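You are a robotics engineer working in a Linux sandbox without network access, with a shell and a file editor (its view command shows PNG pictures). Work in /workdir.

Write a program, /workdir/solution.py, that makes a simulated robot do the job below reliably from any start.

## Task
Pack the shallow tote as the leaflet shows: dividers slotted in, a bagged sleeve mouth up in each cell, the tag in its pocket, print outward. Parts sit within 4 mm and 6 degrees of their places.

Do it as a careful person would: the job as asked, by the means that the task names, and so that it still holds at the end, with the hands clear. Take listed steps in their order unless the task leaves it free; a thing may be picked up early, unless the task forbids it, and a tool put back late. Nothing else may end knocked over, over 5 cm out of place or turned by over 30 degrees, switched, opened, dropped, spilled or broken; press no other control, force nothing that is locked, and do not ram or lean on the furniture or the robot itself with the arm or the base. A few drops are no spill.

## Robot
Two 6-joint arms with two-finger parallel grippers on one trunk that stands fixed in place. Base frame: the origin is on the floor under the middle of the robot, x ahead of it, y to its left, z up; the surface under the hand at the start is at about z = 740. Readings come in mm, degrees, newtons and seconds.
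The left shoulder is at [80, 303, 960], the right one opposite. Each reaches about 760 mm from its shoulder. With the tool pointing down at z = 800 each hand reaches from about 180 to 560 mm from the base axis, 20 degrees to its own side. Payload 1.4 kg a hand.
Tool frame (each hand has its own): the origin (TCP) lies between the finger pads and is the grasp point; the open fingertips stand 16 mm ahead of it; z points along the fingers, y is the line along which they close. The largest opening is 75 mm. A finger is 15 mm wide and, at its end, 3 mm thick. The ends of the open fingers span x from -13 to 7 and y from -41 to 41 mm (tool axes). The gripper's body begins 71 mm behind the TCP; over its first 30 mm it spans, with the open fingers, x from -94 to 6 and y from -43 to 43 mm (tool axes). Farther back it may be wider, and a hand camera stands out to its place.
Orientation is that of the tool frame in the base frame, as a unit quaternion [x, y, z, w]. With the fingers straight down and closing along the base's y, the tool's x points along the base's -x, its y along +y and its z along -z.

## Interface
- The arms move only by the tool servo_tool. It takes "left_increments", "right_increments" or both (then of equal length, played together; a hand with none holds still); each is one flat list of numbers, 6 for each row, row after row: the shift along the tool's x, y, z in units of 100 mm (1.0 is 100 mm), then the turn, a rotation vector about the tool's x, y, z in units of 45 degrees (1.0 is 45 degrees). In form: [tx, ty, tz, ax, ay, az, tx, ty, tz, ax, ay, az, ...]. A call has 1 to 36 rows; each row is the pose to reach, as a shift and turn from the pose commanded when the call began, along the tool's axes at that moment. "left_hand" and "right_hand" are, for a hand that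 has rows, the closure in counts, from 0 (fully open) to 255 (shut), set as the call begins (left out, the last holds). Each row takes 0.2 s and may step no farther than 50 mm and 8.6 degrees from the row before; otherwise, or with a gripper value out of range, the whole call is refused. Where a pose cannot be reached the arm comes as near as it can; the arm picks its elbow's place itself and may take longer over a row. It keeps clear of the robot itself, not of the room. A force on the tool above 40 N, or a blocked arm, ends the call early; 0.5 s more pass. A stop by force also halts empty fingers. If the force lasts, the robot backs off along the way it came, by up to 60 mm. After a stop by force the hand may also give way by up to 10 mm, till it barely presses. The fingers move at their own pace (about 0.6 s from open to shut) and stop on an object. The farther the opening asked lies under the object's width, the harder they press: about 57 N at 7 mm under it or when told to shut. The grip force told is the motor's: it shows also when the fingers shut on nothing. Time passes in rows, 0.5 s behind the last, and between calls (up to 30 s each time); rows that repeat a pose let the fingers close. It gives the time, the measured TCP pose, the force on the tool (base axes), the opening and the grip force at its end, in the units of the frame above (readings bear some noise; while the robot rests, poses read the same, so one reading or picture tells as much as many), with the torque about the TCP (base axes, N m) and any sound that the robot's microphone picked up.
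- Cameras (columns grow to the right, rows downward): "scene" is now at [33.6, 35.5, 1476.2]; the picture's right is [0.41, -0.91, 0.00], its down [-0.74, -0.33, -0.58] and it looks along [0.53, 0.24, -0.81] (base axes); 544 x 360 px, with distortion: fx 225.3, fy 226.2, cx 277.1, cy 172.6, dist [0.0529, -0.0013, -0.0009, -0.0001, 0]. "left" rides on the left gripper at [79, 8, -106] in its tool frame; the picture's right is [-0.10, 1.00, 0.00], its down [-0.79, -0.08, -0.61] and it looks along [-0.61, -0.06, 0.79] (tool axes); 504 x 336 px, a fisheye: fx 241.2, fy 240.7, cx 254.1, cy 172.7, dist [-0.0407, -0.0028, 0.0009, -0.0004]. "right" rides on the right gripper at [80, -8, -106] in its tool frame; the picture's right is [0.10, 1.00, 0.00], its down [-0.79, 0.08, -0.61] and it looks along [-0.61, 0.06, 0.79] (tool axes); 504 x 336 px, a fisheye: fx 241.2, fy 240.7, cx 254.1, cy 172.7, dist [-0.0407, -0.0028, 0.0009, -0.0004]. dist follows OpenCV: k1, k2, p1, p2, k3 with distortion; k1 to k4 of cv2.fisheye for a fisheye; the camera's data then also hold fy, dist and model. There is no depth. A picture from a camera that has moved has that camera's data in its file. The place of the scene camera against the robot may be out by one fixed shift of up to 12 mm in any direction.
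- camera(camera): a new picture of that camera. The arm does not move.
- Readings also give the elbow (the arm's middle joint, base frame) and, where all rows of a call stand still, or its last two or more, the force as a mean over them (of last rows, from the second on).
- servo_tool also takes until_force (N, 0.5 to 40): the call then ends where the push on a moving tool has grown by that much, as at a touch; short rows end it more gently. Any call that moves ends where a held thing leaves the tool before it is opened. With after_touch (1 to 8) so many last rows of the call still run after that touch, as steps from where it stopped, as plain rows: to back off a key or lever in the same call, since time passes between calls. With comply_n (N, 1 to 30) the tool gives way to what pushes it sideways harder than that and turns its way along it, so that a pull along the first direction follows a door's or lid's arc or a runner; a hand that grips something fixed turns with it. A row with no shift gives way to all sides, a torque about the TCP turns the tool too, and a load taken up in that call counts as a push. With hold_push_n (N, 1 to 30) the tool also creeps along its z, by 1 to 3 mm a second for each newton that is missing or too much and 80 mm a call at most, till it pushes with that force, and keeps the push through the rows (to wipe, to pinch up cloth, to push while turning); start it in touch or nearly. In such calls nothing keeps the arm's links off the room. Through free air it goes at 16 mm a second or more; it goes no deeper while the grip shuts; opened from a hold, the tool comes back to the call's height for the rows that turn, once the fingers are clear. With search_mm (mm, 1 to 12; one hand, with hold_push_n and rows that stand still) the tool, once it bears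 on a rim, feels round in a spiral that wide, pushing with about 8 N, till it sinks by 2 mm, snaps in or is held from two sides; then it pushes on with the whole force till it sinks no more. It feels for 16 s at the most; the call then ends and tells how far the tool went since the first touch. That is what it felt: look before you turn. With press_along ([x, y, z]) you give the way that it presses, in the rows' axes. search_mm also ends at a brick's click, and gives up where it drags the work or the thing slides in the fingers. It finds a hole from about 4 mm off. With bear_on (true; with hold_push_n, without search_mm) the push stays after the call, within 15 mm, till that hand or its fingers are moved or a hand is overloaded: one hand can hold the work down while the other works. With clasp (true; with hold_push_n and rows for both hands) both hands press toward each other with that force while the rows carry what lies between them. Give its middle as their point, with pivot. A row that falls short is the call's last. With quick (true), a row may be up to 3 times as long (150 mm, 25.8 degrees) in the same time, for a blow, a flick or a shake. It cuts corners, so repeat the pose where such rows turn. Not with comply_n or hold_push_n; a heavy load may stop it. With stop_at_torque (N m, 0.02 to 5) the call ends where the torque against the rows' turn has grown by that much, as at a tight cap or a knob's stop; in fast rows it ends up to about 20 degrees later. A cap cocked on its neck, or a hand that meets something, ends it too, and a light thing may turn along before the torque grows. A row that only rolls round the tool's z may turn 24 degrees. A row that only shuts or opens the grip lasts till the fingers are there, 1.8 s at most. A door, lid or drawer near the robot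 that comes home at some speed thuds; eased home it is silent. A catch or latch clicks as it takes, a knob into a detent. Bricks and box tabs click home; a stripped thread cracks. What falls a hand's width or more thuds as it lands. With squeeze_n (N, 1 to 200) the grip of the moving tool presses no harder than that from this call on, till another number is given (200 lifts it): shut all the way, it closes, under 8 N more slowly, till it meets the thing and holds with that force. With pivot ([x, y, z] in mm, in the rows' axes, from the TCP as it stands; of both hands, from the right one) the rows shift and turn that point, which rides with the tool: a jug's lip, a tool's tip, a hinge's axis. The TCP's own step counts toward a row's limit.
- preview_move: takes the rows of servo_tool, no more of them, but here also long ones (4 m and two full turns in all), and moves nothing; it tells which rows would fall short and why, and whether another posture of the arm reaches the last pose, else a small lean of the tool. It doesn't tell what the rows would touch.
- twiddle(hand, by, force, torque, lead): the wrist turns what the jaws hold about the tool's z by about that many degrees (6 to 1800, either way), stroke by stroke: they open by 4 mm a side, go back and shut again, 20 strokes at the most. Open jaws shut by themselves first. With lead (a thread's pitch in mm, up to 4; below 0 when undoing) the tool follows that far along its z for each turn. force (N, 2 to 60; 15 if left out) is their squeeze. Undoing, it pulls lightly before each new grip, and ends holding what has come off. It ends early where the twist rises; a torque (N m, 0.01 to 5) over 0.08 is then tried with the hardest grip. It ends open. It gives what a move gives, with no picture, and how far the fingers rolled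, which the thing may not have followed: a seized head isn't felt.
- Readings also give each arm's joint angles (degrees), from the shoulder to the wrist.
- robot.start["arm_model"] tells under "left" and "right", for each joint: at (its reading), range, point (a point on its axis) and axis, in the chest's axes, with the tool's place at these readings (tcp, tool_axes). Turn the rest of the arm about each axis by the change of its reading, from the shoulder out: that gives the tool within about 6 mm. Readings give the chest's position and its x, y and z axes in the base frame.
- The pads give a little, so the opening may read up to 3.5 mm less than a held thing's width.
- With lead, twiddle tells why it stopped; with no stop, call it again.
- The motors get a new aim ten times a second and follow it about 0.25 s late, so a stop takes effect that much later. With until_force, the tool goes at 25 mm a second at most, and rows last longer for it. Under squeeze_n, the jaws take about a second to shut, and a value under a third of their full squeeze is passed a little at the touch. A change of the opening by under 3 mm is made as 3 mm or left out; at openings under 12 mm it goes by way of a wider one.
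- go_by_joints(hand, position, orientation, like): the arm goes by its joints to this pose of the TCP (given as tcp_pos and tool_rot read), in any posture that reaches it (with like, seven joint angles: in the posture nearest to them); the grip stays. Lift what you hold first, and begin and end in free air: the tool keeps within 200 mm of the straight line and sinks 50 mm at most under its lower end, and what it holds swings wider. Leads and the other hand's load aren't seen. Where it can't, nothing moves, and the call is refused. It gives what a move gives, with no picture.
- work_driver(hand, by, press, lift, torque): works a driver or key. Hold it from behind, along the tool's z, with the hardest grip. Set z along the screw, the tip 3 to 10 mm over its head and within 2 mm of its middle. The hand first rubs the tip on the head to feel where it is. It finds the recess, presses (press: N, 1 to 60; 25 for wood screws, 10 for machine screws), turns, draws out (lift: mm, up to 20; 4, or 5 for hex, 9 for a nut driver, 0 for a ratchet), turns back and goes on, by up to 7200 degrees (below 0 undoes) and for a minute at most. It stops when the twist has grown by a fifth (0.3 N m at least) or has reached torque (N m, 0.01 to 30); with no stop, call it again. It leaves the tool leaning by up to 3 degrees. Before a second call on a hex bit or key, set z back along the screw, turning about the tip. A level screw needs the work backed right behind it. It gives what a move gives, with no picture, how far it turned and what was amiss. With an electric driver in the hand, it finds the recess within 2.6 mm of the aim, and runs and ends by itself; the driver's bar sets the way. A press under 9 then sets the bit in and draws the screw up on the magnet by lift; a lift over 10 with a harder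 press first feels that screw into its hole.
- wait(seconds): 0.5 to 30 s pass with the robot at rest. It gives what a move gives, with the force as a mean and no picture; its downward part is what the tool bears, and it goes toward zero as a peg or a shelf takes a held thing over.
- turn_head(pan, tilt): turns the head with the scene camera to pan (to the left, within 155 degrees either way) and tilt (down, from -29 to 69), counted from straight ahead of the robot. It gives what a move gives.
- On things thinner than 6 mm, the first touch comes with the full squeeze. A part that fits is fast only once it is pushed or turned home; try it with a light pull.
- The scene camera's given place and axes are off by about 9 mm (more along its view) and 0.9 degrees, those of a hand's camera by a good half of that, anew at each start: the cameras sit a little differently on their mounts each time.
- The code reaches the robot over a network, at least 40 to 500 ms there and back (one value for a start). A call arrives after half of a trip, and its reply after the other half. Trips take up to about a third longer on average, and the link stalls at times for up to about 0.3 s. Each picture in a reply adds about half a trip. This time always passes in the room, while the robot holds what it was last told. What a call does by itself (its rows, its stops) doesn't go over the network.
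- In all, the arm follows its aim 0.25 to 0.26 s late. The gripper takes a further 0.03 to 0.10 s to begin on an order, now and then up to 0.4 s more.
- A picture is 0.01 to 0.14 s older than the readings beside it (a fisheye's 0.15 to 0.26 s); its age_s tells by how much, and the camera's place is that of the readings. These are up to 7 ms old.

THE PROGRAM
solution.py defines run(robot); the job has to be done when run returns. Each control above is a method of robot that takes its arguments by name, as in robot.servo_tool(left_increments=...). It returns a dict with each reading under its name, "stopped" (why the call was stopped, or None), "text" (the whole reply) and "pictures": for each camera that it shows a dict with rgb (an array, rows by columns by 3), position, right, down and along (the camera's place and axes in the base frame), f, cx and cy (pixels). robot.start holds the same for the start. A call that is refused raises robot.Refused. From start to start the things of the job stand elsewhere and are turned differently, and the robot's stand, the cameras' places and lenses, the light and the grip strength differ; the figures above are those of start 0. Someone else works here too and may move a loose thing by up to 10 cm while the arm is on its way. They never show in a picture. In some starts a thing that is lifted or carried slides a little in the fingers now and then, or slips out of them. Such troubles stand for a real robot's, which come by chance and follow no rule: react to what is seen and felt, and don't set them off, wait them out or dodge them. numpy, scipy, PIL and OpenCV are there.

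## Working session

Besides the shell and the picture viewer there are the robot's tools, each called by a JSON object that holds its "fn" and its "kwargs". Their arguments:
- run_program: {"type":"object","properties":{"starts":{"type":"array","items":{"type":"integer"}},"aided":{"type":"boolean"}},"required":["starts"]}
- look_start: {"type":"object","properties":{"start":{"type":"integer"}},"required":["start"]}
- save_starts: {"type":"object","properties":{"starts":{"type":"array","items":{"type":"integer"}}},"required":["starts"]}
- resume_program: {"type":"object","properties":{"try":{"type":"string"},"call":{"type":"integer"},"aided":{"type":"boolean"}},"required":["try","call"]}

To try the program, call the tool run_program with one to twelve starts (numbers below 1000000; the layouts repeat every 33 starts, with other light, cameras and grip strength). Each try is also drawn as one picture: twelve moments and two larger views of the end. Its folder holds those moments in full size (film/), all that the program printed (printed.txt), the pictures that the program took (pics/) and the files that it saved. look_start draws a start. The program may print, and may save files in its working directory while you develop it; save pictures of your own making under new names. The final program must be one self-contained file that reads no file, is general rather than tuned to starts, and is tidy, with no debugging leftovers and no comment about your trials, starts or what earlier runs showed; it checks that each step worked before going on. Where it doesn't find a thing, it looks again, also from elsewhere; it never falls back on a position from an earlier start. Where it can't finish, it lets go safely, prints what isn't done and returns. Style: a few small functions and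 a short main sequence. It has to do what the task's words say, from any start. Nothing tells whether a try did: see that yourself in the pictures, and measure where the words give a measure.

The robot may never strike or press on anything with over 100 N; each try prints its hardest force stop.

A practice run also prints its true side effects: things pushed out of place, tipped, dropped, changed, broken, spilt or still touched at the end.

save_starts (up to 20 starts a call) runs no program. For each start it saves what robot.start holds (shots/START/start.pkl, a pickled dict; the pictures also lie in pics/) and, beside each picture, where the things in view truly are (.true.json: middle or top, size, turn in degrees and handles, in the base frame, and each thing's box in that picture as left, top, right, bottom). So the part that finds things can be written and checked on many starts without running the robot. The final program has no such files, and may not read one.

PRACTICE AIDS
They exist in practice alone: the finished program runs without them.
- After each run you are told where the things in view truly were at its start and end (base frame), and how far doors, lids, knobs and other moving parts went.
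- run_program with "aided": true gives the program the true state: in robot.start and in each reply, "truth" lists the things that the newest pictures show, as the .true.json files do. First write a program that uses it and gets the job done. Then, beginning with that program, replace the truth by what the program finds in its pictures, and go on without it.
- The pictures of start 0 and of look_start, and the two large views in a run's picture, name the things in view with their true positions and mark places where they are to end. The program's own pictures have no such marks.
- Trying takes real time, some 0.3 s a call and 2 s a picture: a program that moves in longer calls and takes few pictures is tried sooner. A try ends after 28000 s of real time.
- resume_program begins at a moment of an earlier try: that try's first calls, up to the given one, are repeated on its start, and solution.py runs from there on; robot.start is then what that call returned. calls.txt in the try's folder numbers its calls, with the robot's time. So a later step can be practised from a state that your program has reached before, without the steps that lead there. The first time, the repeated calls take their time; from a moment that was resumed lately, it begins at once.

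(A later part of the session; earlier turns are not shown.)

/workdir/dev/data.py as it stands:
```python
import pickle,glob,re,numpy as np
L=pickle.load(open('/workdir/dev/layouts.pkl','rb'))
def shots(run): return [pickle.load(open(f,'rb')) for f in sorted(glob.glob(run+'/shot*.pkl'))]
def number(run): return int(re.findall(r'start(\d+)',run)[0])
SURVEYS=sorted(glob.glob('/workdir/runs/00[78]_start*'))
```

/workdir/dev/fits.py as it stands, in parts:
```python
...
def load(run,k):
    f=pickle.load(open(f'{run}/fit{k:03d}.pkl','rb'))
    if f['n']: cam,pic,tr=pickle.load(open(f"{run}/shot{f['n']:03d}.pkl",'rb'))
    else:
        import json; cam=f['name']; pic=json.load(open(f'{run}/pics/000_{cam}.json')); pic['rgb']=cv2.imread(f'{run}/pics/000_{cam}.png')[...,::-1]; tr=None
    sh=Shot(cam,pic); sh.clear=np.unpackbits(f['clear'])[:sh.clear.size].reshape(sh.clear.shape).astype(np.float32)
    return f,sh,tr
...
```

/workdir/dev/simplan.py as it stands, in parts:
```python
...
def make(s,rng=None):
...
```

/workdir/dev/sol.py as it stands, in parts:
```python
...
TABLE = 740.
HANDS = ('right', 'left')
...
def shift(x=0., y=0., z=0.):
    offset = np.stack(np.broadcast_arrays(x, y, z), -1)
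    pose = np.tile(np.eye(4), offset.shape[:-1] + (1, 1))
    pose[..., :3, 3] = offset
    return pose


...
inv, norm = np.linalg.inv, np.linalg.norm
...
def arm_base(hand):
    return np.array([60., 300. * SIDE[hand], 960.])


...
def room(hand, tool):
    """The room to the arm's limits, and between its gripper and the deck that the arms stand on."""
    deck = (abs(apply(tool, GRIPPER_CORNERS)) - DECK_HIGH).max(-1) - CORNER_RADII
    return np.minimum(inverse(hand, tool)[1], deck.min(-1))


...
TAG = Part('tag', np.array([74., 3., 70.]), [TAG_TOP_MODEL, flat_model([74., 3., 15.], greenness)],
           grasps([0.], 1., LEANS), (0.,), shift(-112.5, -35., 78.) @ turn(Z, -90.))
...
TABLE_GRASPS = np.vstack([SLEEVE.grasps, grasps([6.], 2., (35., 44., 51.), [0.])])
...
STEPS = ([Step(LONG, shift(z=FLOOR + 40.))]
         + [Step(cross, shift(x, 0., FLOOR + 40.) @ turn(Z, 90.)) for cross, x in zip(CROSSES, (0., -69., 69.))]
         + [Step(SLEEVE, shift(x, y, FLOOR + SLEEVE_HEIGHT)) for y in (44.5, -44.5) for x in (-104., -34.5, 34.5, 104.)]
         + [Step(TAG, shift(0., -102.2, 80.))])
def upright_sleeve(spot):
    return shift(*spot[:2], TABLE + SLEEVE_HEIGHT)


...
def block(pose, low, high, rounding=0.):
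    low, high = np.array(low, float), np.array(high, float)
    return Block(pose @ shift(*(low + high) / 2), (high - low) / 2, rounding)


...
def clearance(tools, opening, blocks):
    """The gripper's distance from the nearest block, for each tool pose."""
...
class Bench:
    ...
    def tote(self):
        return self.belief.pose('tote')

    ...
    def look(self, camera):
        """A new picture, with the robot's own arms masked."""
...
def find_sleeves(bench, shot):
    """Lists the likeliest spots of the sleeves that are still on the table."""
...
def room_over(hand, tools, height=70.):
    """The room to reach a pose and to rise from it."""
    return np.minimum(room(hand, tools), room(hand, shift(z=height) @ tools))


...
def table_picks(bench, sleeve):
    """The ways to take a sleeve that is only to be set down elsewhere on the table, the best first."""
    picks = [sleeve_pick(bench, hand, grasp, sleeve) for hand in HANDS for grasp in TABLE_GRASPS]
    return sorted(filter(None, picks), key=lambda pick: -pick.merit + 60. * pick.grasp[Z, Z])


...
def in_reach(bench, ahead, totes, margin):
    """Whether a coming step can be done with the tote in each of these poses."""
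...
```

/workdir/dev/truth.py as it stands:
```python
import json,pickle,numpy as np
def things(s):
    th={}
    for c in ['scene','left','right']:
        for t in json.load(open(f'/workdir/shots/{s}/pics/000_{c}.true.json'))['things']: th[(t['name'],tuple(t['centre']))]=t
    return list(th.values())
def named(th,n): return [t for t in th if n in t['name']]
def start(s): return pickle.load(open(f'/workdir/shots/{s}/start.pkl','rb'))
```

{"fn": "run_program", "kwargs": {"starts": [34,40,51,54,56,58,59,60,61,62,63,65], "aided": true}}

```text
start 34: the program ran to its end; ended at 648 s after 388 calls; force stops 0; side effects: none; picture: runs/022_start34/film.png
truly, at the start (base frame, mm): shallow blue tote middle [337.0, 40.0, 770.0], turned -95.0 degrees; long divider middle [428.0, -224.0, 768.0], turned -10.0 degrees; cross divider middle [470.0, -280.0, 768.0], turned -10.0 degrees; cross divider middle [462.0, -327.0, 768.0], turned -10.0 degrees; cross divider middle [454.0, -375.0, 768.0], turned -10.0 degrees; green tote tag middle [297.0, -311.0, 783.0], turned -100.0 degrees; small bagged sleeve middle [583.0, 453.0, 755.0], turned 68.0 degrees; small bagged sleeve middle [407.0, 279.0, 755.0], turned -173.0 degrees; small bagged sleeve middle [477.0, 534.0, 755.0], turned -40.0 degrees; small bagged sleeve middle [574.0, 165.0, 755.0], turned 110.0 degrees; small bagged sleeve middle [307.0, 291.0, 755.0], turned 154.0 degrees; small bagged sleeve middle [276.0, 398.0, 755.0], turned 116.0 degrees; small bagged sleeve middle [572.0, 78.0, 755.0], turned 140.0 degrees; small bagged sleeve middle [575.0, 282.0, 755.0], turned -160.0 degrees; divider stand middle [414.0, -295.0, 753.0], turned -100.0 degrees; yellow grease tin middle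 [315.0, -795.0, 755.0], turned -100.0 degrees
truly, at the end (base frame, mm): shallow blue tote middle [326.0, 36.0, 770.0], turned -110.0 degrees; long divider middle [330.0, 34.0, 764.0], turned 70.0 degrees; cross divider middle [330.0, 34.0, 764.0], turned -20.0 degrees; cross divider middle [353.0, 99.0, 764.0], turned -20.0 degrees; cross divider middle [306.0, -31.0, 764.0], turned -20.0 degrees; green tote tag middle [234.0, 70.0, 785.0], turned -110.0 degrees; small bagged sleeve middle [383.0, 53.0, 759.0], turned -42.0 degrees; small bagged sleeve middle [299.0, 81.0, 759.0], turned 77.0 degrees; small bagged sleeve middle [322.0, 147.0, 759.0], turned 165.0 degrees; small bagged sleeve middle [359.0, -13.0, 759.0], turned 30.0 degrees; small bagged sleeve middle [277.0, 17.0, 759.0], turned 43.0 degrees; small bagged sleeve middle [253.0, -48.0, 759.0], turned 110.0 degrees; small bagged sleeve middle [405.0, 116.0, 759.0], turned 75.0 degrees; small bagged sleeve middle [337.0, -80.0, 759.0], turned 105.0 degrees; yellow grease tin middle [315.0, -795.0, 755.0], turned -100.0 degrees; blue bearing box middle [270.0, -890.0, 751.0], turned -84.0 degrees
errors 0.7 0.7 0.6 0.8 2.4 1.2 0.8 2.0 1.6 1.5 1.0 0.6 0.5
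calls 388 shots 146 clock 648.3 real 598

start 40: the program ran to its end; ended at 616 s after 359 calls; force stops 0; side effects: none; picture: runs/022_start40/film.png
truly, at the start (base frame, mm): shallow blue tote middle [477.0, -46.0, 770.0], turned -92.0 degrees; long divider middle [458.0, -291.0, 768.0], turned -17.0 degrees; cross divider middle [492.0, -352.0, 768.0], turned -17.0 degrees; cross divider middle [479.0, -398.0, 768.0], turned -17.0 degrees; cross divider middle [465.0, -444.0, 768.0], turned -17.0 degrees; green tote tag middle [317.0, -361.0, 783.0], turned -107.0 degrees; small bagged sleeve middle [455.0, 356.0, 755.0], turned -24.0 degrees; small bagged sleeve middle [287.0, 82.0, 755.0], turned -158.0 degrees; small bagged sleeve middle [424.0, 173.0, 755.0], turned -21.0 degrees; small bagged sleeve middle [323.0, 176.0, 755.0], turned 44.0 degrees; small bagged sleeve middle [702.0, 244.0, 755.0], turned -121.0 degrees; small bagged sleeve middle [594.0, 188.0, 755.0], turned 54.0 degrees; small bagged sleeve middle [516.0, 230.0, 755.0], turned -87.0 degrees; small bagged sleeve middle [327.0, 319.0, 755.0], turned 39.0 degrees; divider stand middle [435.0, -360.0, 753.0], turned -107.0 degrees
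truly, at the end (base frame, mm): shallow blue tote middle [461.0, 0.0, 770.0], turned -143.0 degrees; long divider middle [463.0, -2.0, 764.0], turned 37.0 degrees; cross divider middle [463.0, -3.0, 764.0], turned -52.0 degrees; cross divider middle [518.0, 39.0, 764.0], turned -52.0 degrees; cross divider middle [408.0, -45.0, 764.0], turned -52.0 degrees; green tote tag middle [402.0, 78.0, 785.0], turned -143.0 degrees; small bagged sleeve middle [463.0, -58.0, 759.0], turned -30.0 degrees; small bagged sleeve middle [518.0, 96.0, 759.0], turned 121.0 degrees; small bagged sleeve middle [407.0, -101.0, 759.0], turned 18.0 degrees; small bagged sleeve middle [461.0, 53.0, 759.0], turned 113.0 degrees; small bagged sleeve middle [351.0, -30.0, 759.0], turned 97.0 degrees; small bagged sleeve middle [572.0, 25.0, 759.0], turned -58.0 degrees; small bagged sleeve middle [517.0, -16.0, 759.0], turned 162.0 degrees; small bagged sleeve middle [407.0, 11.0, 759.0], turned -102.0 degrees
errors 1.3 0.5 0.8 0.4 1.7 2.1 1.5 0.3 2.0 3.2 2.2 2.6 0.4
calls 359 shots 145 clock 616.1 real 583

start 51: the program ran to its end; ended at 752 s after 364 calls; force stops 0; side effects: none; picture: runs/022_start51/film.png
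truly, at the start (base frame, mm): shallow blue tote middle [467.0, -85.0, 770.0], turned -16.0 degrees; long divider middle [474.0, -288.0, 768.0], turned -7.0 degrees; cross divider middle [517.0, -342.0, 768.0], turned -7.0 degrees; cross divider middle [511.0, -390.0, 768.0], turned -7.0 degrees; cross divider middle [505.0, -437.0, 768.0], turned -7.0 degrees; green tote tag middle [346.0, -379.0, 783.0], turned -97.0 degrees; small bagged sleeve middle [534.0, 493.0, 755.0], turned 114.0 degrees; small bagged sleeve middle [397.0, 309.0, 755.0], turned 125.0 degrees; small bagged sleeve middle [291.0, 132.0, 755.0], turned -50.0 degrees; small bagged sleeve middle [469.0, 208.0, 755.0], turned -136.0 degrees; small bagged sleeve middle [531.0, 381.0, 755.0], turned -96.0 degrees; small bagged sleeve middle [378.0, 475.0, 755.0], turned -2.0 degrees; small bagged sleeve middle [628.0, 196.0, 755.0], turned -99.0 degrees; small bagged sleeve middle [414.0, 114.0, 755.0], turned 134.0 degrees; divider stand middle [462.0, -359.0, 753.0], turned -97.0 degrees
truly, at the end (base frame, mm): shallow blue tote middle [417.0, 5.0, 770.0], turned 19.0 degrees; long divider middle [416.0, 8.0, 764.0], turned 19.0 degrees; cross divider middle [415.0, 8.0, 764.0], turned 109.0 degrees; cross divider middle [350.0, -15.0, 764.0], turned 109.0 degrees; cross divider middle [481.0, 30.0, 764.0], turned 109.0 degrees; green tote tag middle [448.0, -88.0, 785.0], turned 19.0 degrees; small bagged sleeve middle [304.0, 18.0, 759.0], turned 131.0 degrees; small bagged sleeve middle [332.0, -68.0, 759.0], turned 158.0 degrees; small bagged sleeve middle [460.0, -23.0, 759.0], turned -93.0 degrees; small bagged sleeve middle [434.0, 62.0, 759.0], turned -102.0 degrees; small bagged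 sleeve middle [370.0, 40.0, 759.0], turned -79.0 degrees; small bagged sleeve middle [499.0, 84.0, 759.0], turned -14.0 degrees; small bagged sleeve middle [530.0, 0.0, 759.0], turned -81.0 degrees; small bagged sleeve middle [396.0, -46.0, 759.0], turned -164.0 degrees; yellow grease tin middle [365.0, -845.0, 755.0], turned -100.0 degrees
errors 0.8 1.0 1.4 1.2 1.5 1.5 0.2 0.9 0.9 2.2 3.0 1.6 1.0
calls 364 shots 141 clock 751.4 real 641

start 54: the program ran to its end; ended at 570 s after 342 calls; force stops 0; side effects: none; picture: runs/022_start54/film.png
truly, at the start (base frame, mm): shallow blue tote middle [469.0, 45.0, 770.0], turned -95.0 degrees; long divider middle [439.0, -223.0, 768.0], turned -10.0 degrees; cross divider middle [480.0, -279.0, 768.0], turned -10.0 degrees; cross divider middle [472.0, -326.0, 768.0], turned -10.0 degrees; cross divider middle [464.0, -373.0, 768.0], turned -10.0 degrees; green tote tag middle [308.0, -308.0, 783.0], turned -100.0 degrees; small bagged sleeve middle [552.0, 257.0, 755.0], turned -103.0 degrees; small bagged sleeve middle [623.0, 516.0, 755.0], turned -56.0 degrees; small bagged sleeve middle [404.0, 304.0, 755.0], turned 34.0 degrees; small bagged sleeve middle [295.0, 137.0, 755.0], turned -111.0 degrees; small bagged sleeve middle [281.0, 249.0, 755.0], turned -37.0 degrees; small bagged sleeve middle [445.0, 462.0, 755.0], turned 138.0 degrees; small bagged sleeve middle [636.0, 248.0, 755.0], turned -167.0 degrees; small bagged sleeve middle [299.0, 376.0, 755.0], turned -160.0 degrees; divider stand middle [424.0, -293.0, 753.0], turned -100.0 degrees
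truly, at the end (base frame, mm): shallow blue tote middle [445.0, 31.0, 770.0], turned -95.0 degrees; long divider middle [449.0, 30.0, 764.0], turned 85.0 degrees; cross divider middle [449.0, 30.0, 764.0], turned -5.0 degrees; cross divider middle [455.0, 99.0, 764.0], turned -5.0 degrees; cross divider middle [443.0, -39.0, 764.0], turned -5.0 degrees; green tote tag middle [348.0, 39.0, 785.0], turned -95.0 degrees; small bagged sleeve middle [496.0, 61.0, 759.0], turned 177.0 degrees; small bagged sleeve middle [396.0, -70.0, 759.0], turned 180.0 degrees; small bagged sleeve middle [414.0, 137.0, 759.0], turned -60.0 degrees; small bagged sleeve middle [489.0, -7.0, 759.0], turned -145.0 degrees; small bagged sleeve middle [400.0, -1.0, 759.0], turned -71.0 degrees; small bagged sleeve middle [484.0, -78.0, 759.0], turned 28.0 degrees; small bagged sleeve middle [501.0, 129.0, 759.0], turned 113.0 degrees; small bagged sleeve middle [408.0, 67.0, 759.0], turned 60.0 degrees; yellow grease tin middle [365.0, -795.0, 755.0], turned -100.0 degrees; blue bearing box middle [320.0, -890.0, 751.0], turned -84.0 degrees
errors 0.7 0.7 0.4 0.9 1.9 0.4 1.4 1.2 1.2 1.9 2.0 1.0 1.0
calls 342 shots 135 clock 569.9 real 530

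start 56: the program ran to its end; ended at 570 s after 312 calls; force stops 0; side effects: none; picture: runs/022_start56/film.png
truly, at the start (base frame, mm): shallow blue tote middle [379.0, 154.0, 770.0], turned 179.0 degrees; long divider middle [462.0, -77.0, 768.0], turned -29.0 degrees; cross divider middle [483.0, -143.0, 768.0], turned -29.0 degrees; cross divider middle [460.0, -185.0, 768.0], turned -29.0 degrees; cross divider middle [437.0, -227.0, 768.0], turned -29.0 degrees; green tote tag middle [310.0, -116.0, 783.0], turned -119.0 degrees; small bagged sleeve middle [236.0, 405.0, 755.0], turned -13.0 degrees; small bagged sleeve middle [337.0, 346.0, 755.0], turned 135.0 degrees; small bagged sleeve middle [303.0, 636.0, 755.0], turned 55.0 degrees; small bagged sleeve middle [240.0, 307.0, 755.0], turned 9.0 degrees; small bagged sleeve middle [541.0, 314.0, 755.0], turned 113.0 degrees; small bagged sleeve middle [430.0, 394.0, 755.0], turned -15.0 degrees; small bagged sleeve middle [511.0, 407.0, 755.0], turned 31.0 degrees; small bagged sleeve middle [423.0, 476.0, 755.0], turned 66.0 degrees; divider stand middle [425.0, -139.0, 753.0], turned -119.0 degrees
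truly, at the end (base frame, mm): shallow blue tote middle [402.0, 235.0, 770.0], turned 111.0 degrees; long divider middle [399.0, 234.0, 764.0], turned -69.0 degrees; cross divider middle [399.0, 234.0, 764.0], turned 21.0 degrees; cross divider middle [424.0, 170.0, 764.0], turned 21.0 degrees; cross divider middle [375.0, 298.0, 764.0], turned 21.0 degrees; green tote tag middle [494.0, 271.0, 785.0], turned 111.0 degrees; small bagged sleeve middle [428.0, 283.0, 759.0], turned -52.0 degrees; small bagged sleeve middle [453.0, 216.0, 759.0], turned 50.0 degrees; small bagged sleeve middle [344.0, 249.0, 759.0], turned -74.0 degrees; small bagged sleeve middle [402.0, 348.0, 759.0], turned 0.0 degrees; small bagged sleeve middle [394.0, 122.0, 759.0], turned 29.0 degrees; small bagged sleeve middle [479.0, 153.0, 759.0], turned -99.0 degrees; small bagged sleeve middle [369.0, 187.0, 759.0], turned -53.0 degrees; small bagged sleeve middle [320.0, 315.0, 759.0], turned -33.0 degrees; yellow grease tin middle [315.0, -745.0, 755.0], turned -100.0 degrees; blue bearing box middle [270.0, -840.0, 751.0], turned -84.0 degrees
errors 0.9 0.9 1.3 1.5 1.5 1.6 0.9 0.6 2.0 1.5 1.4 1.5 0.9
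calls 312 shots 125 clock 569.8 real 529

start 58: the program ran to its end; ended at 740 s after 425 calls; force stops 0; side effects: none; picture: runs/022_start58/film.png
truly, at the start (base frame, mm): shallow blue tote middle [431.0, 37.0, 770.0], turned -172.0 degrees; long divider middle [504.0, -167.0, 768.0], turned 0.0 degrees; cross divider middle [553.0, -215.0, 768.0], turned 0.0 degrees; cross divider middle [553.0, -263.0, 768.0], turned 0.0 degrees; cross divider middle [553.0, -311.0, 768.0], turned 0.0 degrees; green tote tag middle [388.0, -273.0, 783.0], turned -90.0 degrees; small bagged sleeve middle [490.0, 472.0, 755.0], turned 93.0 degrees; small bagged sleeve middle [470.0, 237.0, 755.0], turned -168.0 degrees; small bagged sleeve middle [466.0, 394.0, 755.0], turned -1.0 degrees; small bagged sleeve middle [350.0, 240.0, 755.0], turned -110.0 degrees; small bagged sleeve middle [318.0, 623.0, 755.0], turned -113.0 degrees; small bagged sleeve middle [606.0, 275.0, 755.0], turned 126.0 degrees; small bagged sleeve middle [364.0, 376.0, 755.0], turned 44.0 degrees; small bagged sleeve middle [582.0, 441.0, 755.0], turned 83.0 degrees; divider stand middle [501.0, -239.0, 753.0], turned -90.0 degrees; yellow grease tin middle [365.0, -745.0, 755.0], turned -100.0 degrees
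truly, at the end (base frame, mm): shallow blue tote middle [424.0, 39.0, 770.0], turned -156.0 degrees; long divider middle [425.0, 36.0, 764.0], turned 24.0 degrees; cross divider middle [425.0, 36.0, 764.0], turned 114.0 degrees; cross divider middle [488.0, 64.0, 764.0], turned 114.0 degrees; cross divider middle [362.0, 7.0, 764.0], turned 114.0 degrees; green tote tag middle [384.0, 129.0, 785.0], turned -156.0 degrees; small bagged sleeve middle [412.0, -21.0, 759.0], turned 86.0 degrees; small bagged sleeve middle [502.0, 120.0, 759.0], turned -130.0 degrees; small bagged sleeve middle [349.0, -47.0, 759.0], turned 21.0 degrees; small bagged sleeve middle [313.0, 34.0, 759.0], turned -72.0 degrees; small bagged sleeve middle [439.0, 91.0, 759.0], turned -135.0 degrees; small bagged sleeve middle [538.0, 38.0, 759.0], turned 133.0 degrees; small bagged sleeve middle [376.0, 63.0, 759.0], turned 54.0 degrees; small bagged sleeve middle [475.0, 8.0, 759.0], turned 75.0 degrees; yellow grease tin middle [365.0, -745.0, 755.0], turned -100.0 degrees; blue bearing box middle [320.0, -840.0, 751.0], turned -84.0 degrees
t296 step 5 check_seated the sleeve is not in the middle of its seat
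t448 step 10 take_sleeve a sleeve is not where it was
errors 0.9 0.9 0.9 0.7 1.2 0.8 1.7 0.7 1.8 1.0 1.0 0.6 0.3
calls 425 shots 165 clock 739.8 real 649

start 59: the program ran to its end; ended at 554 s after 317 calls; force stops 0; side effects: none; picture: runs/022_start59/film.png
truly, at the start (base frame, mm): shallow blue tote middle [460.0, -5.0, 770.0], turned -19.0 degrees; long divider middle [444.0, -217.0, 768.0], turned -9.0 degrees; cross divider middle [486.0, -272.0, 768.0], turned -9.0 degrees; cross divider middle [478.0, -320.0, 768.0], turned -9.0 degrees; cross divider middle [471.0, -367.0, 768.0], turned -9.0 degrees; green tote tag middle [314.0, -305.0, 783.0], turned -99.0 degrees; small bagged sleeve middle [476.0, 294.0, 755.0], turned -155.0 degrees; small bagged sleeve middle [360.0, 268.0, 755.0], turned 157.0 degrees; small bagged sleeve middle [603.0, 379.0, 755.0], turned 56.0 degrees; small bagged sleeve middle [569.0, 290.0, 755.0], turned 2.0 degrees; small bagged sleeve middle [398.0, 409.0, 755.0], turned -65.0 degrees; small bagged sleeve middle [306.0, 496.0, 755.0], turned -28.0 degrees; small bagged sleeve middle [467.0, 200.0, 755.0], turned -42.0 degrees; small bagged sleeve middle [517.0, 457.0, 755.0], turned -27.0 degrees; divider stand middle [430.0, -288.0, 753.0], turned -99.0 degrees
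truly, at the end (base frame, mm): shallow blue tote middle [428.0, 33.0, 770.0], turned -20.0 degrees; long divider middle [429.0, 37.0, 764.0], turned -20.0 degrees; cross divider middle [429.0, 37.0, 764.0], turned 70.0 degrees; cross divider middle [364.0, 61.0, 764.0], turned 70.0 degrees; cross divider middle [494.0, 13.0, 764.0], turned 70.0 degrees; green tote tag middle [394.0, -60.0, 785.0], turned -20.0 degrees; small bagged sleeve middle [317.0, 32.0, 759.0], turned -160.0 degrees; small bagged sleeve middle [512.0, -41.0, 759.0], turned 123.0 degrees; small bagged sleeve middle [347.0, 115.0, 759.0], turned 38.0 degrees; small bagged sleeve middle [411.0, 91.0, 759.0], turned -3.0 degrees; small bagged sleeve middle [381.0, 8.0, 759.0], turned -84.0 degrees; small bagged sleeve middle [446.0, -17.0, 759.0], turned -78.0 degrees; small bagged sleeve middle [543.0, 42.0, 759.0], turned -32.0 degrees; small bagged sleeve middle [478.0, 65.0, 759.0], turned -47.0 degrees; yellow grease tin middle [365.0, -795.0, 755.0], turned -100.0 degrees; blue bearing box middle [320.0, -890.0, 751.0], turned -84.0 degrees
errors 0.4 0.4 0.8 0.3 0.9 1.3 2.0 1.2 1.6 1.5 0.6 0.4 0.8
calls 317 shots 131 clock 554.1 real 546

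start 60: the program crashed; ended at 562 s after 363 calls; force stops 0; side effects: none; picture: runs/022_start60/film.png
truly, at the start (base frame, mm): shallow blue tote middle [496.0, 30.0, 770.0], turned 117.0 degrees; long divider middle [483.0, -218.0, 768.0], turned -5.0 degrees; cross divider middle [528.0, -270.0, 768.0], turned -5.0 degrees; cross divider middle [524.0, -318.0, 768.0], turned -5.0 degrees; cross divider middle [519.0, -366.0, 768.0], turned -5.0 degrees; green tote tag middle [358.0, -314.0, 783.0], turned -95.0 degrees; small bagged sleeve middle [484.0, 588.0, 755.0], turned -108.0 degrees; small bagged sleeve middle [440.0, 387.0, 755.0], turned 162.0 degrees; small bagged sleeve middle [504.0, 298.0, 755.0], turned -9.0 degrees; small bagged sleeve middle [316.0, 411.0, 755.0], turned -19.0 degrees; small bagged sleeve middle [714.0, 460.0, 755.0], turned 37.0 degrees; small bagged sleeve middle [629.0, 398.0, 755.0], turned 140.0 degrees; small bagged sleeve middle [631.0, 277.0, 755.0], turned 166.0 degrees; small bagged sleeve middle [390.0, 520.0, 755.0], turned -149.0 degrees; divider stand middle [474.0, -289.0, 753.0], turned -95.0 degrees
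truly, at the end (base frame, mm): shallow blue tote middle [450.0, 96.0, 770.0], turned 15.0 degrees; long divider middle [449.0, 99.0, 764.0], turned 15.0 degrees; cross divider middle [449.0, 99.0, 764.0], turned -75.0 degrees; cross divider middle [383.0, 82.0, 764.0], turned -75.0 degrees; cross divider middle [516.0, 117.0, 764.0], turned -75.0 degrees; small bagged sleeve middle [339.0, 115.0, 759.0], turned 41.0 degrees; small bagged sleeve middle [539.0, 168.0, 759.0], turned -18.0 degrees; small bagged sleeve middle [405.0, 133.0, 759.0], turned 170.0 degrees; small bagged sleeve middle [360.0, 30.0, 759.0], turned 146.0 degrees; small bagged sleeve middle [714.0, 460.0, 755.0], turned 37.0 degrees; small bagged sleeve middle [427.0, 48.0, 759.0], turned -26.0 degrees; small bagged sleeve middle [494.0, 65.0, 759.0], turned 30.0 degrees; small bagged sleeve middle [472.0, 151.0, 759.0], turned 17.0 degrees; divider stand middle [474.0, -289.0, 753.0], turned -95.0 degrees; tote leaflet middle [809.0, -61.0, 873.0], turned -80.0 degrees
t478 step 11 drag_tote the right arm stopped: row 1 (row 1: the arm can't take that pose from this posture; short by 0.0 mm and 3.0 degrees)
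calls 363 shots 134 clock 561.9 real 560
Traceback (most recent call last):
  File "solution.py", line 1796, in run
    _p = _Proxy(robot); _run(_p); _score(_p)
                        ~~~~^^^^
  File "solution.py", line 1685, in run
    if not persist(bench, next_step):
           ~~~~~~~^^^^^^^^^^^^^^^^^^
  File "solution.py", line 1659, in persist
    return action(bench)
  File "solution.py", line 1641, in next_step
    bring_within_reach(bench)
    ~~~~~~~~~~~~~~~~~~^^^^^^^
  File "solution.py", line 1620, in bring_within_reach
    drag_tote(bench, drag)
    ~~~~~~~~~^^^^^^^^^^^^^
  File "solution.py", line 1758, in g
    try: return f(*a, **k)
                ~^^^^^^^^^
  File "solution.py", line 1599, in drag_tote
    arm.move(drag.totes[1:] @ drag.grip, 16., learn=0.)
    ~~~~~~~~^^^^^^^^^^^^^^^^^^^^^^^^^^^^^^^^^^^^^^^^^^^
  File "solution.py", line 705, in move
    self.follow(poses[1:], learn)
    ~~~~~~~~~~~^^^^^^^^^^^^^^^^^^
  File "solution.py", line 1771, in _fol
    e = self.tool[:3, 3] - poses[-1][:3, 3]
                           ~~~~~^^^^
IndexError: list index out of range

start 61: the program ran to its end; ended at 629 s after 358 calls; force stops 0; side effects: none; picture: runs/022_start61/film.png
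truly, at the start (base frame, mm): shallow blue tote middle [515.0, -13.0, 770.0], turned 79.0 degrees; long divider middle [453.0, -252.0, 768.0], turned -10.0 degrees; cross divider middle [494.0, -308.0, 768.0], turned -10.0 degrees; cross divider middle [486.0, -355.0, 768.0], turned -10.0 degrees; cross divider middle [478.0, -403.0, 768.0], turned -10.0 degrees; green tote tag middle [322.0, -338.0, 783.0], turned -100.0 degrees; small bagged sleeve middle [339.0, 60.0, 755.0], turned -162.0 degrees; small bagged sleeve middle [440.0, 242.0, 755.0], turned -142.0 degrees; small bagged sleeve middle [377.0, 359.0, 755.0], turned -125.0 degrees; small bagged sleeve middle [527.0, 331.0, 755.0], turned -84.0 degrees; small bagged sleeve middle [295.0, 245.0, 755.0], turned -155.0 degrees; small bagged sleeve middle [338.0, 471.0, 755.0], turned 79.0 degrees; small bagged sleeve middle [525.0, 202.0, 755.0], turned -113.0 degrees; small bagged sleeve middle [329.0, 163.0, 755.0], turned -108.0 degrees; divider stand middle [438.0, -323.0, 753.0], turned -100.0 degrees
truly, at the end (base frame, mm): shallow blue tote middle [419.0, -15.0, 770.0], turned 58.0 degrees; long divider middle [417.0, -13.0, 764.0], turned 58.0 degrees; cross divider middle [417.0, -13.0, 764.0], turned -32.0 degrees; cross divider middle [380.0, -72.0, 764.0], turned -32.0 degrees; cross divider middle [454.0, 45.0, 764.0], turned -32.0 degrees; green tote tag middle [503.0, -66.0, 785.0], turned 58.0 degrees; small bagged sleeve middle [435.0, -64.0, 759.0], turned -63.0 degrees; small bagged sleeve middle [398.0, 40.0, 759.0], turned -70.0 degrees; small bagged sleeve middle [400.0, -124.0, 759.0], turned 112.0 degrees; small bagged sleeve middle [360.0, -18.0, 759.0], turned -41.0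 degrees; small bagged sleeve middle [509.0, 53.0, 759.0], turned 98.0 degrees; small bagged sleeve middle [432.0, 99.0, 759.0], turned -77.0 degrees; small bagged sleeve middle [324.0, -76.0, 759.0], turned 139.0 degrees; small bagged sleeve middle [471.0, -7.0, 759.0], turned -126.0 degrees; yellow grease tin middle [365.0, -845.0, 755.0], turned -100.0 degrees
t172 step 3 set_down what the left hand held has slipped out
errors 1.4 1.4 1.1 1.9 1.9 0.7 1.8 1.0 1.9 1.7 0.7 1.4 1.3
calls 358 shots 144 clock 628.5 real 597

start 62: the program ran to its end; ended at 550 s after 333 calls; force stops 0; side effects: none; picture: runs/022_start62/film.png
truly, at the start (base frame, mm): shallow blue tote middle [483.0, -48.0, 770.0], turned -149.0 degrees; long divider middle [463.0, -280.0, 768.0], turned 10.0 degrees; cross divider middle [521.0, -318.0, 768.0], turned 10.0 degrees; cross divider middle [530.0, -365.0, 768.0], turned 10.0 degrees; cross divider middle [538.0, -412.0, 768.0], turned 10.0 degrees; green tote tag middle [369.0, -406.0, 783.0], turned -80.0 degrees; small bagged sleeve middle [489.0, 214.0, 755.0], turned 68.0 degrees; small bagged sleeve middle [562.0, 491.0, 755.0], turned -93.0 degrees; small bagged sleeve middle [455.0, 411.0, 755.0], turned 66.0 degrees; small bagged sleeve middle [340.0, 396.0, 755.0], turned 126.0 degrees; small bagged sleeve middle [424.0, 318.0, 755.0], turned -82.0 degrees; small bagged sleeve middle [507.0, 333.0, 755.0], turned 96.0 degrees; small bagged sleeve middle [583.0, 298.0, 755.0], turned -78.0 degrees; small bagged sleeve middle [586.0, 179.0, 755.0], turned 118.0 degrees; divider stand middle [474.0, -351.0, 753.0], turned -80.0 degrees
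truly, at the end (base frame, mm): shallow blue tote middle [430.0, 13.0, 770.0], turned -106.0 degrees; long divider middle [433.0, 11.0, 764.0], turned 74.0 degrees; cross divider middle [433.0, 11.0, 764.0], turned -16.0 degrees; cross divider middle [452.0, 78.0, 764.0], turned -16.0 degrees; cross divider middle [414.0, -55.0, 764.0], turned -16.0 degrees; green tote tag middle [335.0, 40.0, 785.0], turned -106.0 degrees; small bagged sleeve middle [417.0, 126.0, 759.0], turned -23.0 degrees; small bagged sleeve middle [486.0, 35.0, 759.0], turned 160.0 degrees; small bagged sleeve middle [399.0, 58.0, 759.0], turned -56.0 degrees; small bagged sleeve middle [363.0, -77.0, 759.0], turned 169.0 degrees; small bagged sleeve middle [381.0, -9.0, 759.0], turned -23.0 degrees; small bagged sleeve middle [446.0, -99.0, 759.0], turned 20.0 degrees; small bagged sleeve middle [466.0, -32.0, 759.0], turned -155.0 degrees; small bagged sleeve middle [506.0, 100.0, 759.0], turned 11.0 degrees; yellow grease tin middle [415.0, -845.0, 755.0], turned -100.0 degrees
errors 1.2 1.2 0.9 1.0 0.8 2.2 1.9 2.4 3.3 1.7 0.6 1.3 0.6
calls 333 shots 138 clock 550.0 real 540

start 63: the program ran to its end; ended at 650 s after 382 calls; force stops 0; side effects: none; picture: runs/022_start63/film.png
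truly, at the start (base frame, mm): shallow blue tote middle [449.0, 134.0, 770.0], turned -55.0 degrees; long divider middle [425.0, -129.0, 768.0], turned 3.0 degrees; cross divider middle [478.0, -174.0, 768.0], turned 3.0 degrees; cross divider middle [480.0, -222.0, 768.0], turned 3.0 degrees; cross divider middle [483.0, -270.0, 768.0], turned 3.0 degrees; green tote tag middle [316.0, -243.0, 783.0], turned -87.0 degrees; small bagged sleeve middle [601.0, 596.0, 755.0], turned -27.0 degrees; small bagged sleeve middle [370.0, 532.0, 755.0], turned 156.0 degrees; small bagged sleeve middle [341.0, 638.0, 755.0], turned 48.0 degrees; small bagged sleeve middle [385.0, 393.0, 755.0], turned 103.0 degrees; small bagged sleeve middle [468.0, 499.0, 755.0], turned 107.0 degrees; small bagged sleeve middle [273.0, 409.0, 755.0], turned 68.0 degrees; small bagged sleeve middle [633.0, 405.0, 755.0], turned 150.0 degrees; small bagged sleeve middle [536.0, 397.0, 755.0], turned -69.0 degrees; divider stand middle [427.0, -201.0, 753.0], turned -87.0 degrees; yellow grease tin middle [365.0, -695.0, 755.0], turned -100.0 degrees
truly, at the end (base frame, mm): shallow blue tote middle [448.0, 133.0, 770.0], turned -55.0 degrees; long divider middle [451.0, 135.0, 764.0], turned -55.0 degrees; cross divider middle [451.0, 135.0, 764.0], turned 35.0 degrees; cross divider middle [412.0, 192.0, 764.0], turned 35.0 degrees; cross divider middle [490.0, 79.0, 764.0], turned 35.0 degrees; green tote tag middle [367.0, 77.0, 785.0], turned -55.0 degrees; small bagged sleeve middle [435.0, 81.0, 759.0], turned -129.0 degrees; small bagged sleeve middle [546.0, 75.0, 759.0], turned 56.0 degrees; small bagged sleeve middle [506.0, 133.0, 759.0], turned -68.0 degrees; small bagged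 sleeve middle [355.0, 196.0, 759.0], turned 33.0 degrees; small bagged sleeve middle [468.0, 189.0, 759.0], turned 6.0 degrees; small bagged sleeve middle [395.0, 137.0, 759.0], turned -48.0 degrees; small bagged sleeve middle [474.0, 25.0, 759.0], turned 65.0 degrees; small bagged sleeve middle [429.0, 245.0, 759.0], turned -124.0 degrees; yellow grease tin middle [365.0, -695.0, 755.0], turned -100.0 degrees; blue bearing box middle [320.0, -790.0, 751.0], turned -84.0 degrees
errors 0.4 0.4 0.4 0.9 1.4 0.1 1.6 1.5 1.1 1.0 0.6 0.6 0.6
calls 382 shots 156 clock 649.9 real 608

start 65: the program ran to its end; ended at 811 s after 430 calls; force stops 0; side effects: none; picture: runs/022_start65/film.png
truly, at the start (base frame, mm): shallow blue tote middle [565.0, 29.0, 770.0], turned -102.0 degrees; long divider middle [528.0, -223.0, 768.0], turned 5.0 degrees; cross divider middle [582.0, -267.0, 768.0], turned 5.0 degrees; cross divider middle [586.0, -315.0, 768.0], turned 5.0 degrees; cross divider middle [589.0, -363.0, 768.0], turned 5.0 degrees; green tote tag middle [422.0, -339.0, 783.0], turned -85.0 degrees; small bagged sleeve middle [528.0, 280.0, 755.0], turned -29.0 degrees; small bagged sleeve middle [382.0, 377.0, 755.0], turned -49.0 degrees; small bagged sleeve middle [434.0, 554.0, 755.0], turned 116.0 degrees; small bagged sleeve middle [634.0, 256.0, 755.0], turned 160.0 degrees; small bagged sleeve middle [452.0, 272.0, 755.0], turned -87.0 degrees; small bagged sleeve middle [665.0, 534.0, 755.0], turned -64.0 degrees; small bagged sleeve middle [383.0, 181.0, 755.0], turned -34.0 degrees; small bagged sleeve middle [552.0, 423.0, 755.0], turned -93.0 degrees; divider stand middle [531.0, -295.0, 753.0], turned -85.0 degrees
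truly, at the end (base frame, mm): shallow blue tote middle [469.0, 71.0, 770.0], turned -95.0 degrees; long divider middle [472.0, 70.0, 764.0], turned 85.0 degrees; cross divider middle [473.0, 70.0, 764.0], turned -6.0 degrees; cross divider middle [479.0, 139.0, 764.0], turned -5.0 degrees; cross divider middle [466.0, 2.0, 764.0], turned -6.0 degrees; green tote tag middle [372.0, 79.0, 785.0], turned -95.0 degrees; small bagged sleeve middle [528.0, 170.0, 759.0], turned -35.0 degrees; small bagged sleeve middle [431.0, 110.0, 759.0], turned -161.0 degrees; small bagged sleeve middle [437.0, 180.0, 759.0], turned 5.0 degrees; small bagged sleeve middle [419.0, -30.0, 759.0], turned 49.0 degrees; small bagged sleeve middle [512.0, 31.0, 759.0], turned 147.0 degrees; small bagged sleeve middle [426.0, 41.0, 759.0], turned 170.0 degrees; small bagged sleeve middle [506.0, -36.0, 759.0], turned -73.0 degrees; small bagged sleeve middle [520.0, 101.0, 759.0], turned -168.0 degrees; yellow grease tin middle [465.0, -795.0, 755.0], turned -100.0 degrees
t233 step 4 set_in_cell what the left hand held has slipped out
t312 step 6 take_sleeve a sleeve is not where it was
t369 step 6 take_sleeve there is no room for the fingers round a sleeve
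t587 step 11 set_in_cell what the left hand held has slipped out
t632 step 11 check_seated the sleeve is not in the middle of its seat
errors 1.2 0.7 0.4 1.0 1.7 0.4 2.7 2.4 2.0 1.3 0.9 1.1 1.0
calls 430 shots 161 clock 810.1 real 667
```

```bash
cd /workdir; grep -n "==\|!!\|REPLY" runs/022_start60/log.txt | tail -32 | cut -c1-200; awk '/== check_seated step 10/{f=1} f' runs/022_start60/log.txt | cut -c1-200 | grep -v " tote ok" | head -90
```

```text
340:[194 t297] == check_seated step 6
344:[195 t297] == take_sleeve step 7
352:[202 t309] == set_in_cell step 7
381:[220 t331] == check_seated step 7
385:[221 t331] == take_sleeve step 8
393:[228 t344] == set_in_cell step 8
413:[240 t361] == check_seated step 8
417:[241 t361] == take_sleeve step 9
426:[249 t373] == set_down step 9
431:[253 t381] == take_sleeve step 9
439:[260 t390] == set_in_cell step 9
468:[278 t412] == check_seated step 9
472:[279 t412] == take_sleeve step 10
480:[286 t422] == set_down step 10
485:[290 t430] == take_sleeve step 10
495:[297 t439] == set_in_cell step 10
509:[305 t450] == check_seated step 10
513:[306 t450] == survey step 11
517:[309 t458] == plan_drag step 11
518:[309 t458] == drag_tote step 11
527:[317 t478] !! drag_tote the right arm stopped: row 1 (row 1: the arm can't take that pose from this posture; short by 0.0 mm and 3.0 degrees)
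528:[317 t478] == recover step 11
529:[317 t478] == survey step 11
533:[321 t488] == survey step 11
536:[323 t490] == plan_drag step 11
537:[323 t490] == drag_tote step 11
550:[333 t508] == plan_drag step 11
551:[333 t508] == drag_tote step 11
564:[343 t520] == plan_drag step 11
565:[343 t520] == drag_tote step 11
579:[354 t542] == plan_drag step 11
580:[354 t542] == drag_tote step 11
[305 t450] == check_seated step 10
[306 t450] f285 l part ok 86 0.57/0.51 [0.6 0.6 -0.1 0 0 0] m0.4 seat [0.6 0.6 -0.1 0 0 0] err [1 0 0] tilt 0/0
[306 t450] == survey step 11
[307 t457] mv l 28 [135 580 990] miss [2.1 1.1 -8.9] [1.4 0.1 -0.1] room 48 w 58.3 
[309 t458] f287 s stand ok 241 0.89/0.85 [-1.1 1 0.9 -0.1 -0.1 0.2] m0.8 [476.9 -288.7 354.4]
[309 t458] == plan_drag step 11
[309 t458] == drag_tote step 11
[310 t460] grip right 32.0 32.1
[311 t467] mv r 28 [384 -48 842] miss [-1.6 0 0.4] [-0.2 0 0.2] room 48 w 32.1 
[313 t468] mv r 3 [384 -48 822] miss [-0.3 0.1 1.8] [-0.1 0 0.2] room 117 w 32.1 
[314 t470] mv r 4 [384 -48 792] miss [1.5 1.4 0.5] [0 -0.1 0] room 126 w 32.1 
[315 t471] grip right 0.0 11.3
[316 t477] mv r 23 [328 143 792] miss [-1.1 -0.8 -0.3] [0 -0.6 -3.6] room 29 w 11.3 c
[317 t478] !! drag_tote the right arm stopped: row 1 (row 1: the arm can't take that pose from this posture; short by 0.0 mm and 3.0 degrees)
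[317 t478] == recover step 11
[317 t478] == survey step 11
[319 t488] mv r 39 [135 -580 990] miss [-7.5 1.3 -6.1] [0.4 -0.2 0.7] room 29 w 32.4 
[321 t488] f291 s stand ok 242 0.89/0.86 [-0.3 0.2 0.5 -0.1 0 0] m0.5 [476.6 -288.5 354.4]
[321 t488] == survey step 11
[323 t490] f293 s stand ok 244 0.90/0.87 [-0.2 0.1 0.3 0 0 0] m0.3 [476.4 -288.5 354.4]
[323 t490] == plan_drag step 11
[323 t490] == drag_tote step 11
[324 t492] grip right 32.0 32.4
[325 t498] mv r 28 [400 -32 842] miss [-1.7 3.1 0.8] [-0.3 0.1 0.1] room 35 w 32.4 
[327 t500] mv r 3 [400 -32 822] miss [-2.2 0.9 0.6] [-0.1 -0.2 0.2] room 46 w 32.4 
[328 t502] mv r 4 [400 -32 792] miss [-2.6 0.7 0.1] [0 0.2 0.2] room 52 w 32.4 
[329 t503] grip right 0.0 11.1
[330 t504] mv r 2 [384 -23 792] miss [1.2 -1.4 -1.2] [-0.5 0 -3.4] room 61 w 11.1 c
[331 t505] grip right 32.0 32.1
[332 t508] mv r 7 [384 -24 841] miss [-0.1 -1.7 -2.8] [-0.2 -0.3 0] room 54 w 32.1 c
[333 t508] == plan_drag step 11
[333 t508] == drag_tote step 11
[334 t509] grip right 32.0 32.1
[335 t511] mv r 3 [388 -26 842] miss [-1.1 -1.1 1.1] [-0.3 0 -0.2] room 41 w 32.1 
[337 t512] mv r 3 [388 -25 822] miss [0.2 -2.1 -1.7] [0.3 0.2 0.2] room 53 w 32.1 
[338 t514] mv r 4 [388 -25 792] miss [0.5 0.3 0.5] [0.1 0.1 0.1] room 57 w 32.1 
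[339 t515] grip right 0.0 11.3
[340 t516] mv r 2 [372 -16 792] miss [1.6 0.8 0.3] [-0.4 -0.5 -3] room 65 w 11.3 c
[341 t518] grip right 32.0 32.4
[342 t520] mv r 7 [374 -16 842] miss [1.8 0.1 -3] [-0.2 -0.3 -0.1] room 59 w 32.4 c
[343 t520] == plan_drag step 11
[343 t520] == drag_tote step 11
[344 t522] grip left 32.0 32.1
[345 t529] mv r 28 [135 -580 990] miss [3.2 -2.6 -3.1] [-0.5 0 0] room 47 w 32.4 
[346 t533] mv l 19 [388 183 842] miss [0.3 -1 -0.3] [0.5 -0.1 0] room 53 w 32.1 
[348 t535] mv l 3 [389 182 822] miss [0.7 -0.4 0] [0.2 -0.3 -0.2] room 95 w 32.1 
[349 t537] mv l 4 [389 182 792] miss [-0.2 0 0.7] [0.2 -0.1 -0.1] room 104 w 32.1 
[350 t538] grip left 0.0 11.3
[351 t539] mv l 1 [403 183 792] miss [-4.1 0.4 -1.1] [-0.2 0.6 1] room 109 w 11.3 c
[352 t540] grip left 32.0 32.4
[353 t542] mv l 7 [401 183 841] miss [0.3 -1.6 -1.1] [0.3 -0.1 0.1] room 85 w 32.4 c
[354 t542] == plan_drag step 11
[354 t542] == drag_tote step 11
[355 t544] grip right 32.0 32.4
[356 t549] mv l 20 [135 580 990] miss [1.7 -1.4 -0.2] [0 -0.1 -0.2] room 48 w 32.4 
[357 t556] mv r 28 [378 -18 842] miss [-4.4 1.3 0.6] [0 0.2 -0.4] room 43 w 32.4 
[359 t557] mv r 3 [379 -17 822] miss [-1 1 0.5] [0 0.1 0] room 57 w 32.4 
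[360 t559] mv r 4 [379 -17 792] miss [-0.3 0.8 -2.5] [-0.1 0.1 0] room 60 w 32.4 
[361 t560] grip right 0.0 11.3
[363 t562] grip right 32.0 32.4
```

View /workdir/runs/022_start60/film.png

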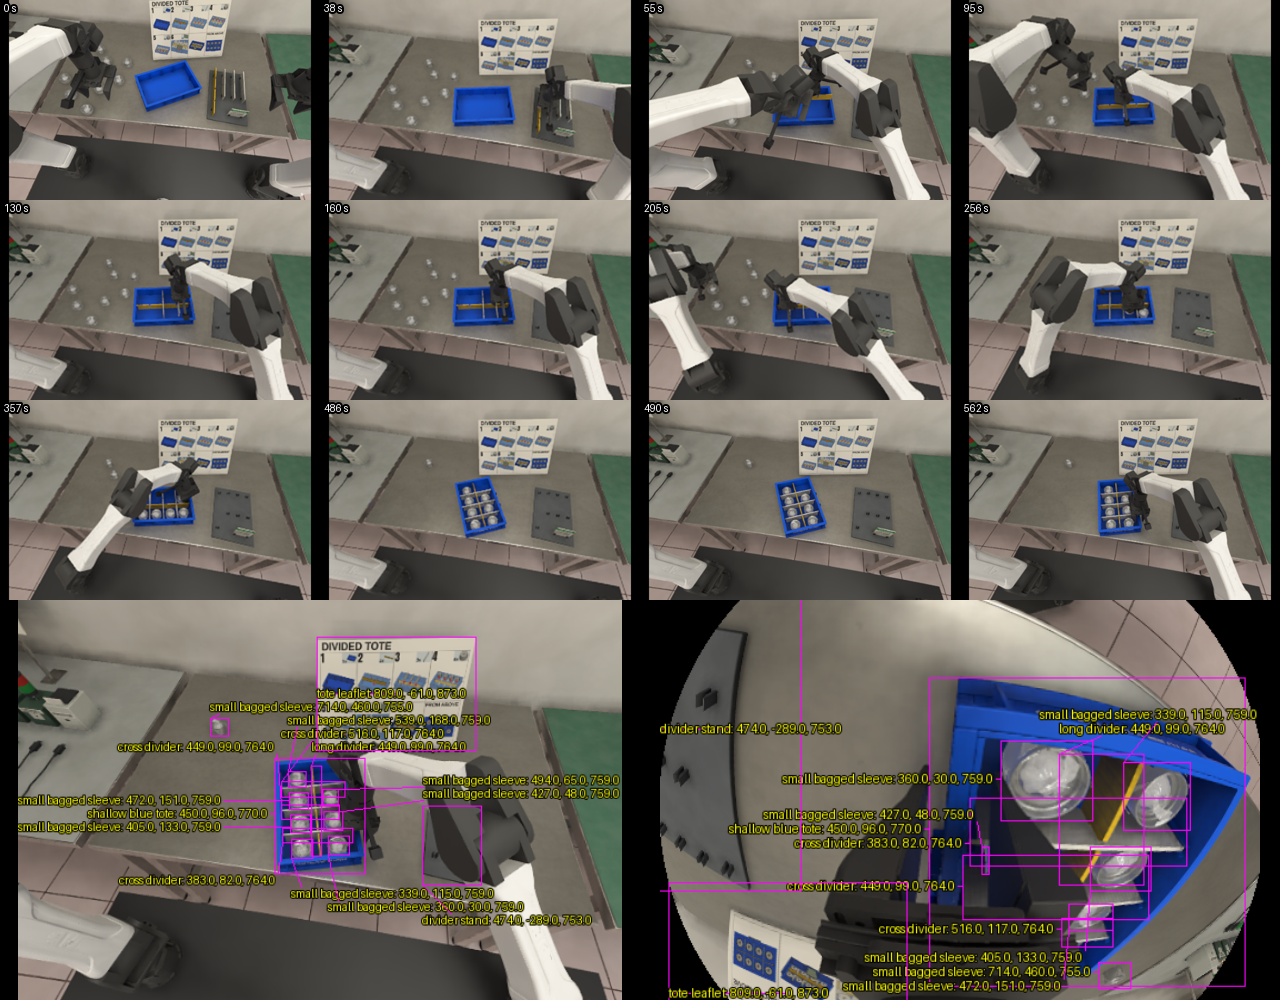

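```bash
cd /workdir; grep -n "tote ok" runs/022_start60/log.txt | awk -F'[][]' '{print $2, $(NF-1)}' | sed -n '1,3p;170,400p' | awk '!s[$1]++' | tail -22; cat > /tmp/t60.py <<'E'
import sys,pickle,glob; sys.path.insert(0,'/workdir/dev')
from sol import *
import simplan,truth
np.set_printoptions(precision=0,suppress=True,linewidth=200)
run='/workdir/runs/022_start60'
b=simplan.make(27)
for n,fn in ((309,287),(323,293)):
    f=pickle.load(open(run+'/fit%03d.pkl'%fn,'rb')); b.belief.mean=f['mean']; b.belief.joints=f['joints']
    cam,pic,tr=pickle.load(open(run+'/shot%03d.pkl'%n,'rb'))
    class R:
        def camera(self,camera): return dict(pictures=dict(scene=pic))
    b.robot=R(); sh=b.look('scene'); b.placed=STEPS[:11]; b.todo=STEPS[11:]; b.in_stand=[TAG]; b.loose=[]
    find_sleeves(b,sh); print(b.belief['tote'],[p[:2,3] for p in b.loose],[norm(p[:2,3]-[60,300]) for p in b.loose],len(table_picks(b,b.loose[0])), in_reach(b,0,b.tote[None],12.))
for d in range(660,720,5):
    s=upright_sleeve([60+d,300]); print(d,[round(float(room_over('left',s@g,60.))) for g in TABLE_GRASPS[-4:]],[round(float(room('left',s@g))) for g in TABLE_GRASPS[-4:]],[round(float(clearance(s@g,70.,[block(shift(z=TABLE),[-2000,-2000,-50],[2000,2000,0])]))) for g in TABLE_GRASPS[-4:]])
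E
python /tmp/t60.py; python - <<'E'
import sys; sys.path.insert(0,'/workdir/dev')
from sol import *
from data import L
print(sorted([(round(max(min(norm(np.array(p[:2])-arm_base(h)[:2]) for h in HANDS) for p in L[s]['sleeves'])),s) for s in range(33)])[::-1])
E
```

```text
268 t401 455.5 70.8 100.8
270 t402 455.5 70.7 100.8
272 t404 455.5 70.5 100.8
274 t406 455.6 70.4 100.8
276 t408 455.7 70.3 100.8
279 t412 455.8 70.3 100.8
293 t433 455.7 70.8 100.8
299 t442 455.8 70.7 100.9
301 t445 455.8 71 100.8
303 t447 455.9 70.9 100.8
306 t450 456 71.1 100.8
309 t458 456.6 71.7 101
312 t467 456.6 71.7 101
321 t488 458.5 95.4 23.1
323 t490 458.5 95.3 23.1
326 t498 458.3 95.1 23.2
333 t508 453 97.8 19.8
336 t511 453.8 97.8 19.8
343 t520 446.7 101.6 16.1
347 t533 447.7 101.5 16.1
354 t542 455.3 99.2 14.5
358 t556 455.3 99.7 14.6
[457.  72. 101.] [array([732., 466.])] [np.float64(692.1993932386823)] 0 [ True]
[458.  95.  23.] [array([732., 466.])] [np.float64(692.1993932386823)] 0 [ True]
660 [-72, -24, 12, 38] [-64, -17, 17, 41] [15, 16, 16, 17]
665 [-77, -29, 7, 33] [-69, -22, 12, 36] [15, 16, 16, 17]
670 [-82, -34, 2, 28] [-74, -27, 7, 31] [15, 16, 16, 17]
675 [-87, -39, -3, 23] [-79, -32, 2, 26] [15, 16, 16, 17]
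680 [-92, -44, -8, 18] [-84, -37, -3, 21] [15, 16, 16, 17]
685 [-97, -49, -13, 13] [-89, -42, -8, 16] [15, 16, 16, 17]
690 [-102, -54, -18, 8] [-94, -47, -13, 11] [15, 16, 16, 17]
695 [-107, -59, -23, 3] [-99, -52, -18, 6] [15, 16, 16, 17]
700 [-112, -64, -28, -2] [-104, -57, -23, 1] [15, 16, 16, 17]
705 [-116, -69, -33, -7] [-109, -62, -28, -4] [15, 16, 16, 17]
710 [-121, -74, -38, -12] [-114, -67, -33, -9] [15, 16, 16, 17]
715 [-126, -79, -43, -17] [-119, -72, -38, -14] [15, 16, 16, 17]
[(673, 27), (657, 22), (649, 32), (648, 2), (644, 7), (632, 14), (617, 30), (614, 16), (613, 11), (610, 0), (603, 21), (599, 13), (598, 17), (594, 31), (594, 3), (587, 5), (583, 10), (577, 18), (563, 19), (561, 24), (558, 1), (549, 26), (548, 20), (547, 25), (540, 29), (527, 4), (524, 9), (521, 12), (517, 8), (510, 15), (481, 23), (475, 28), (350, 6)]
```

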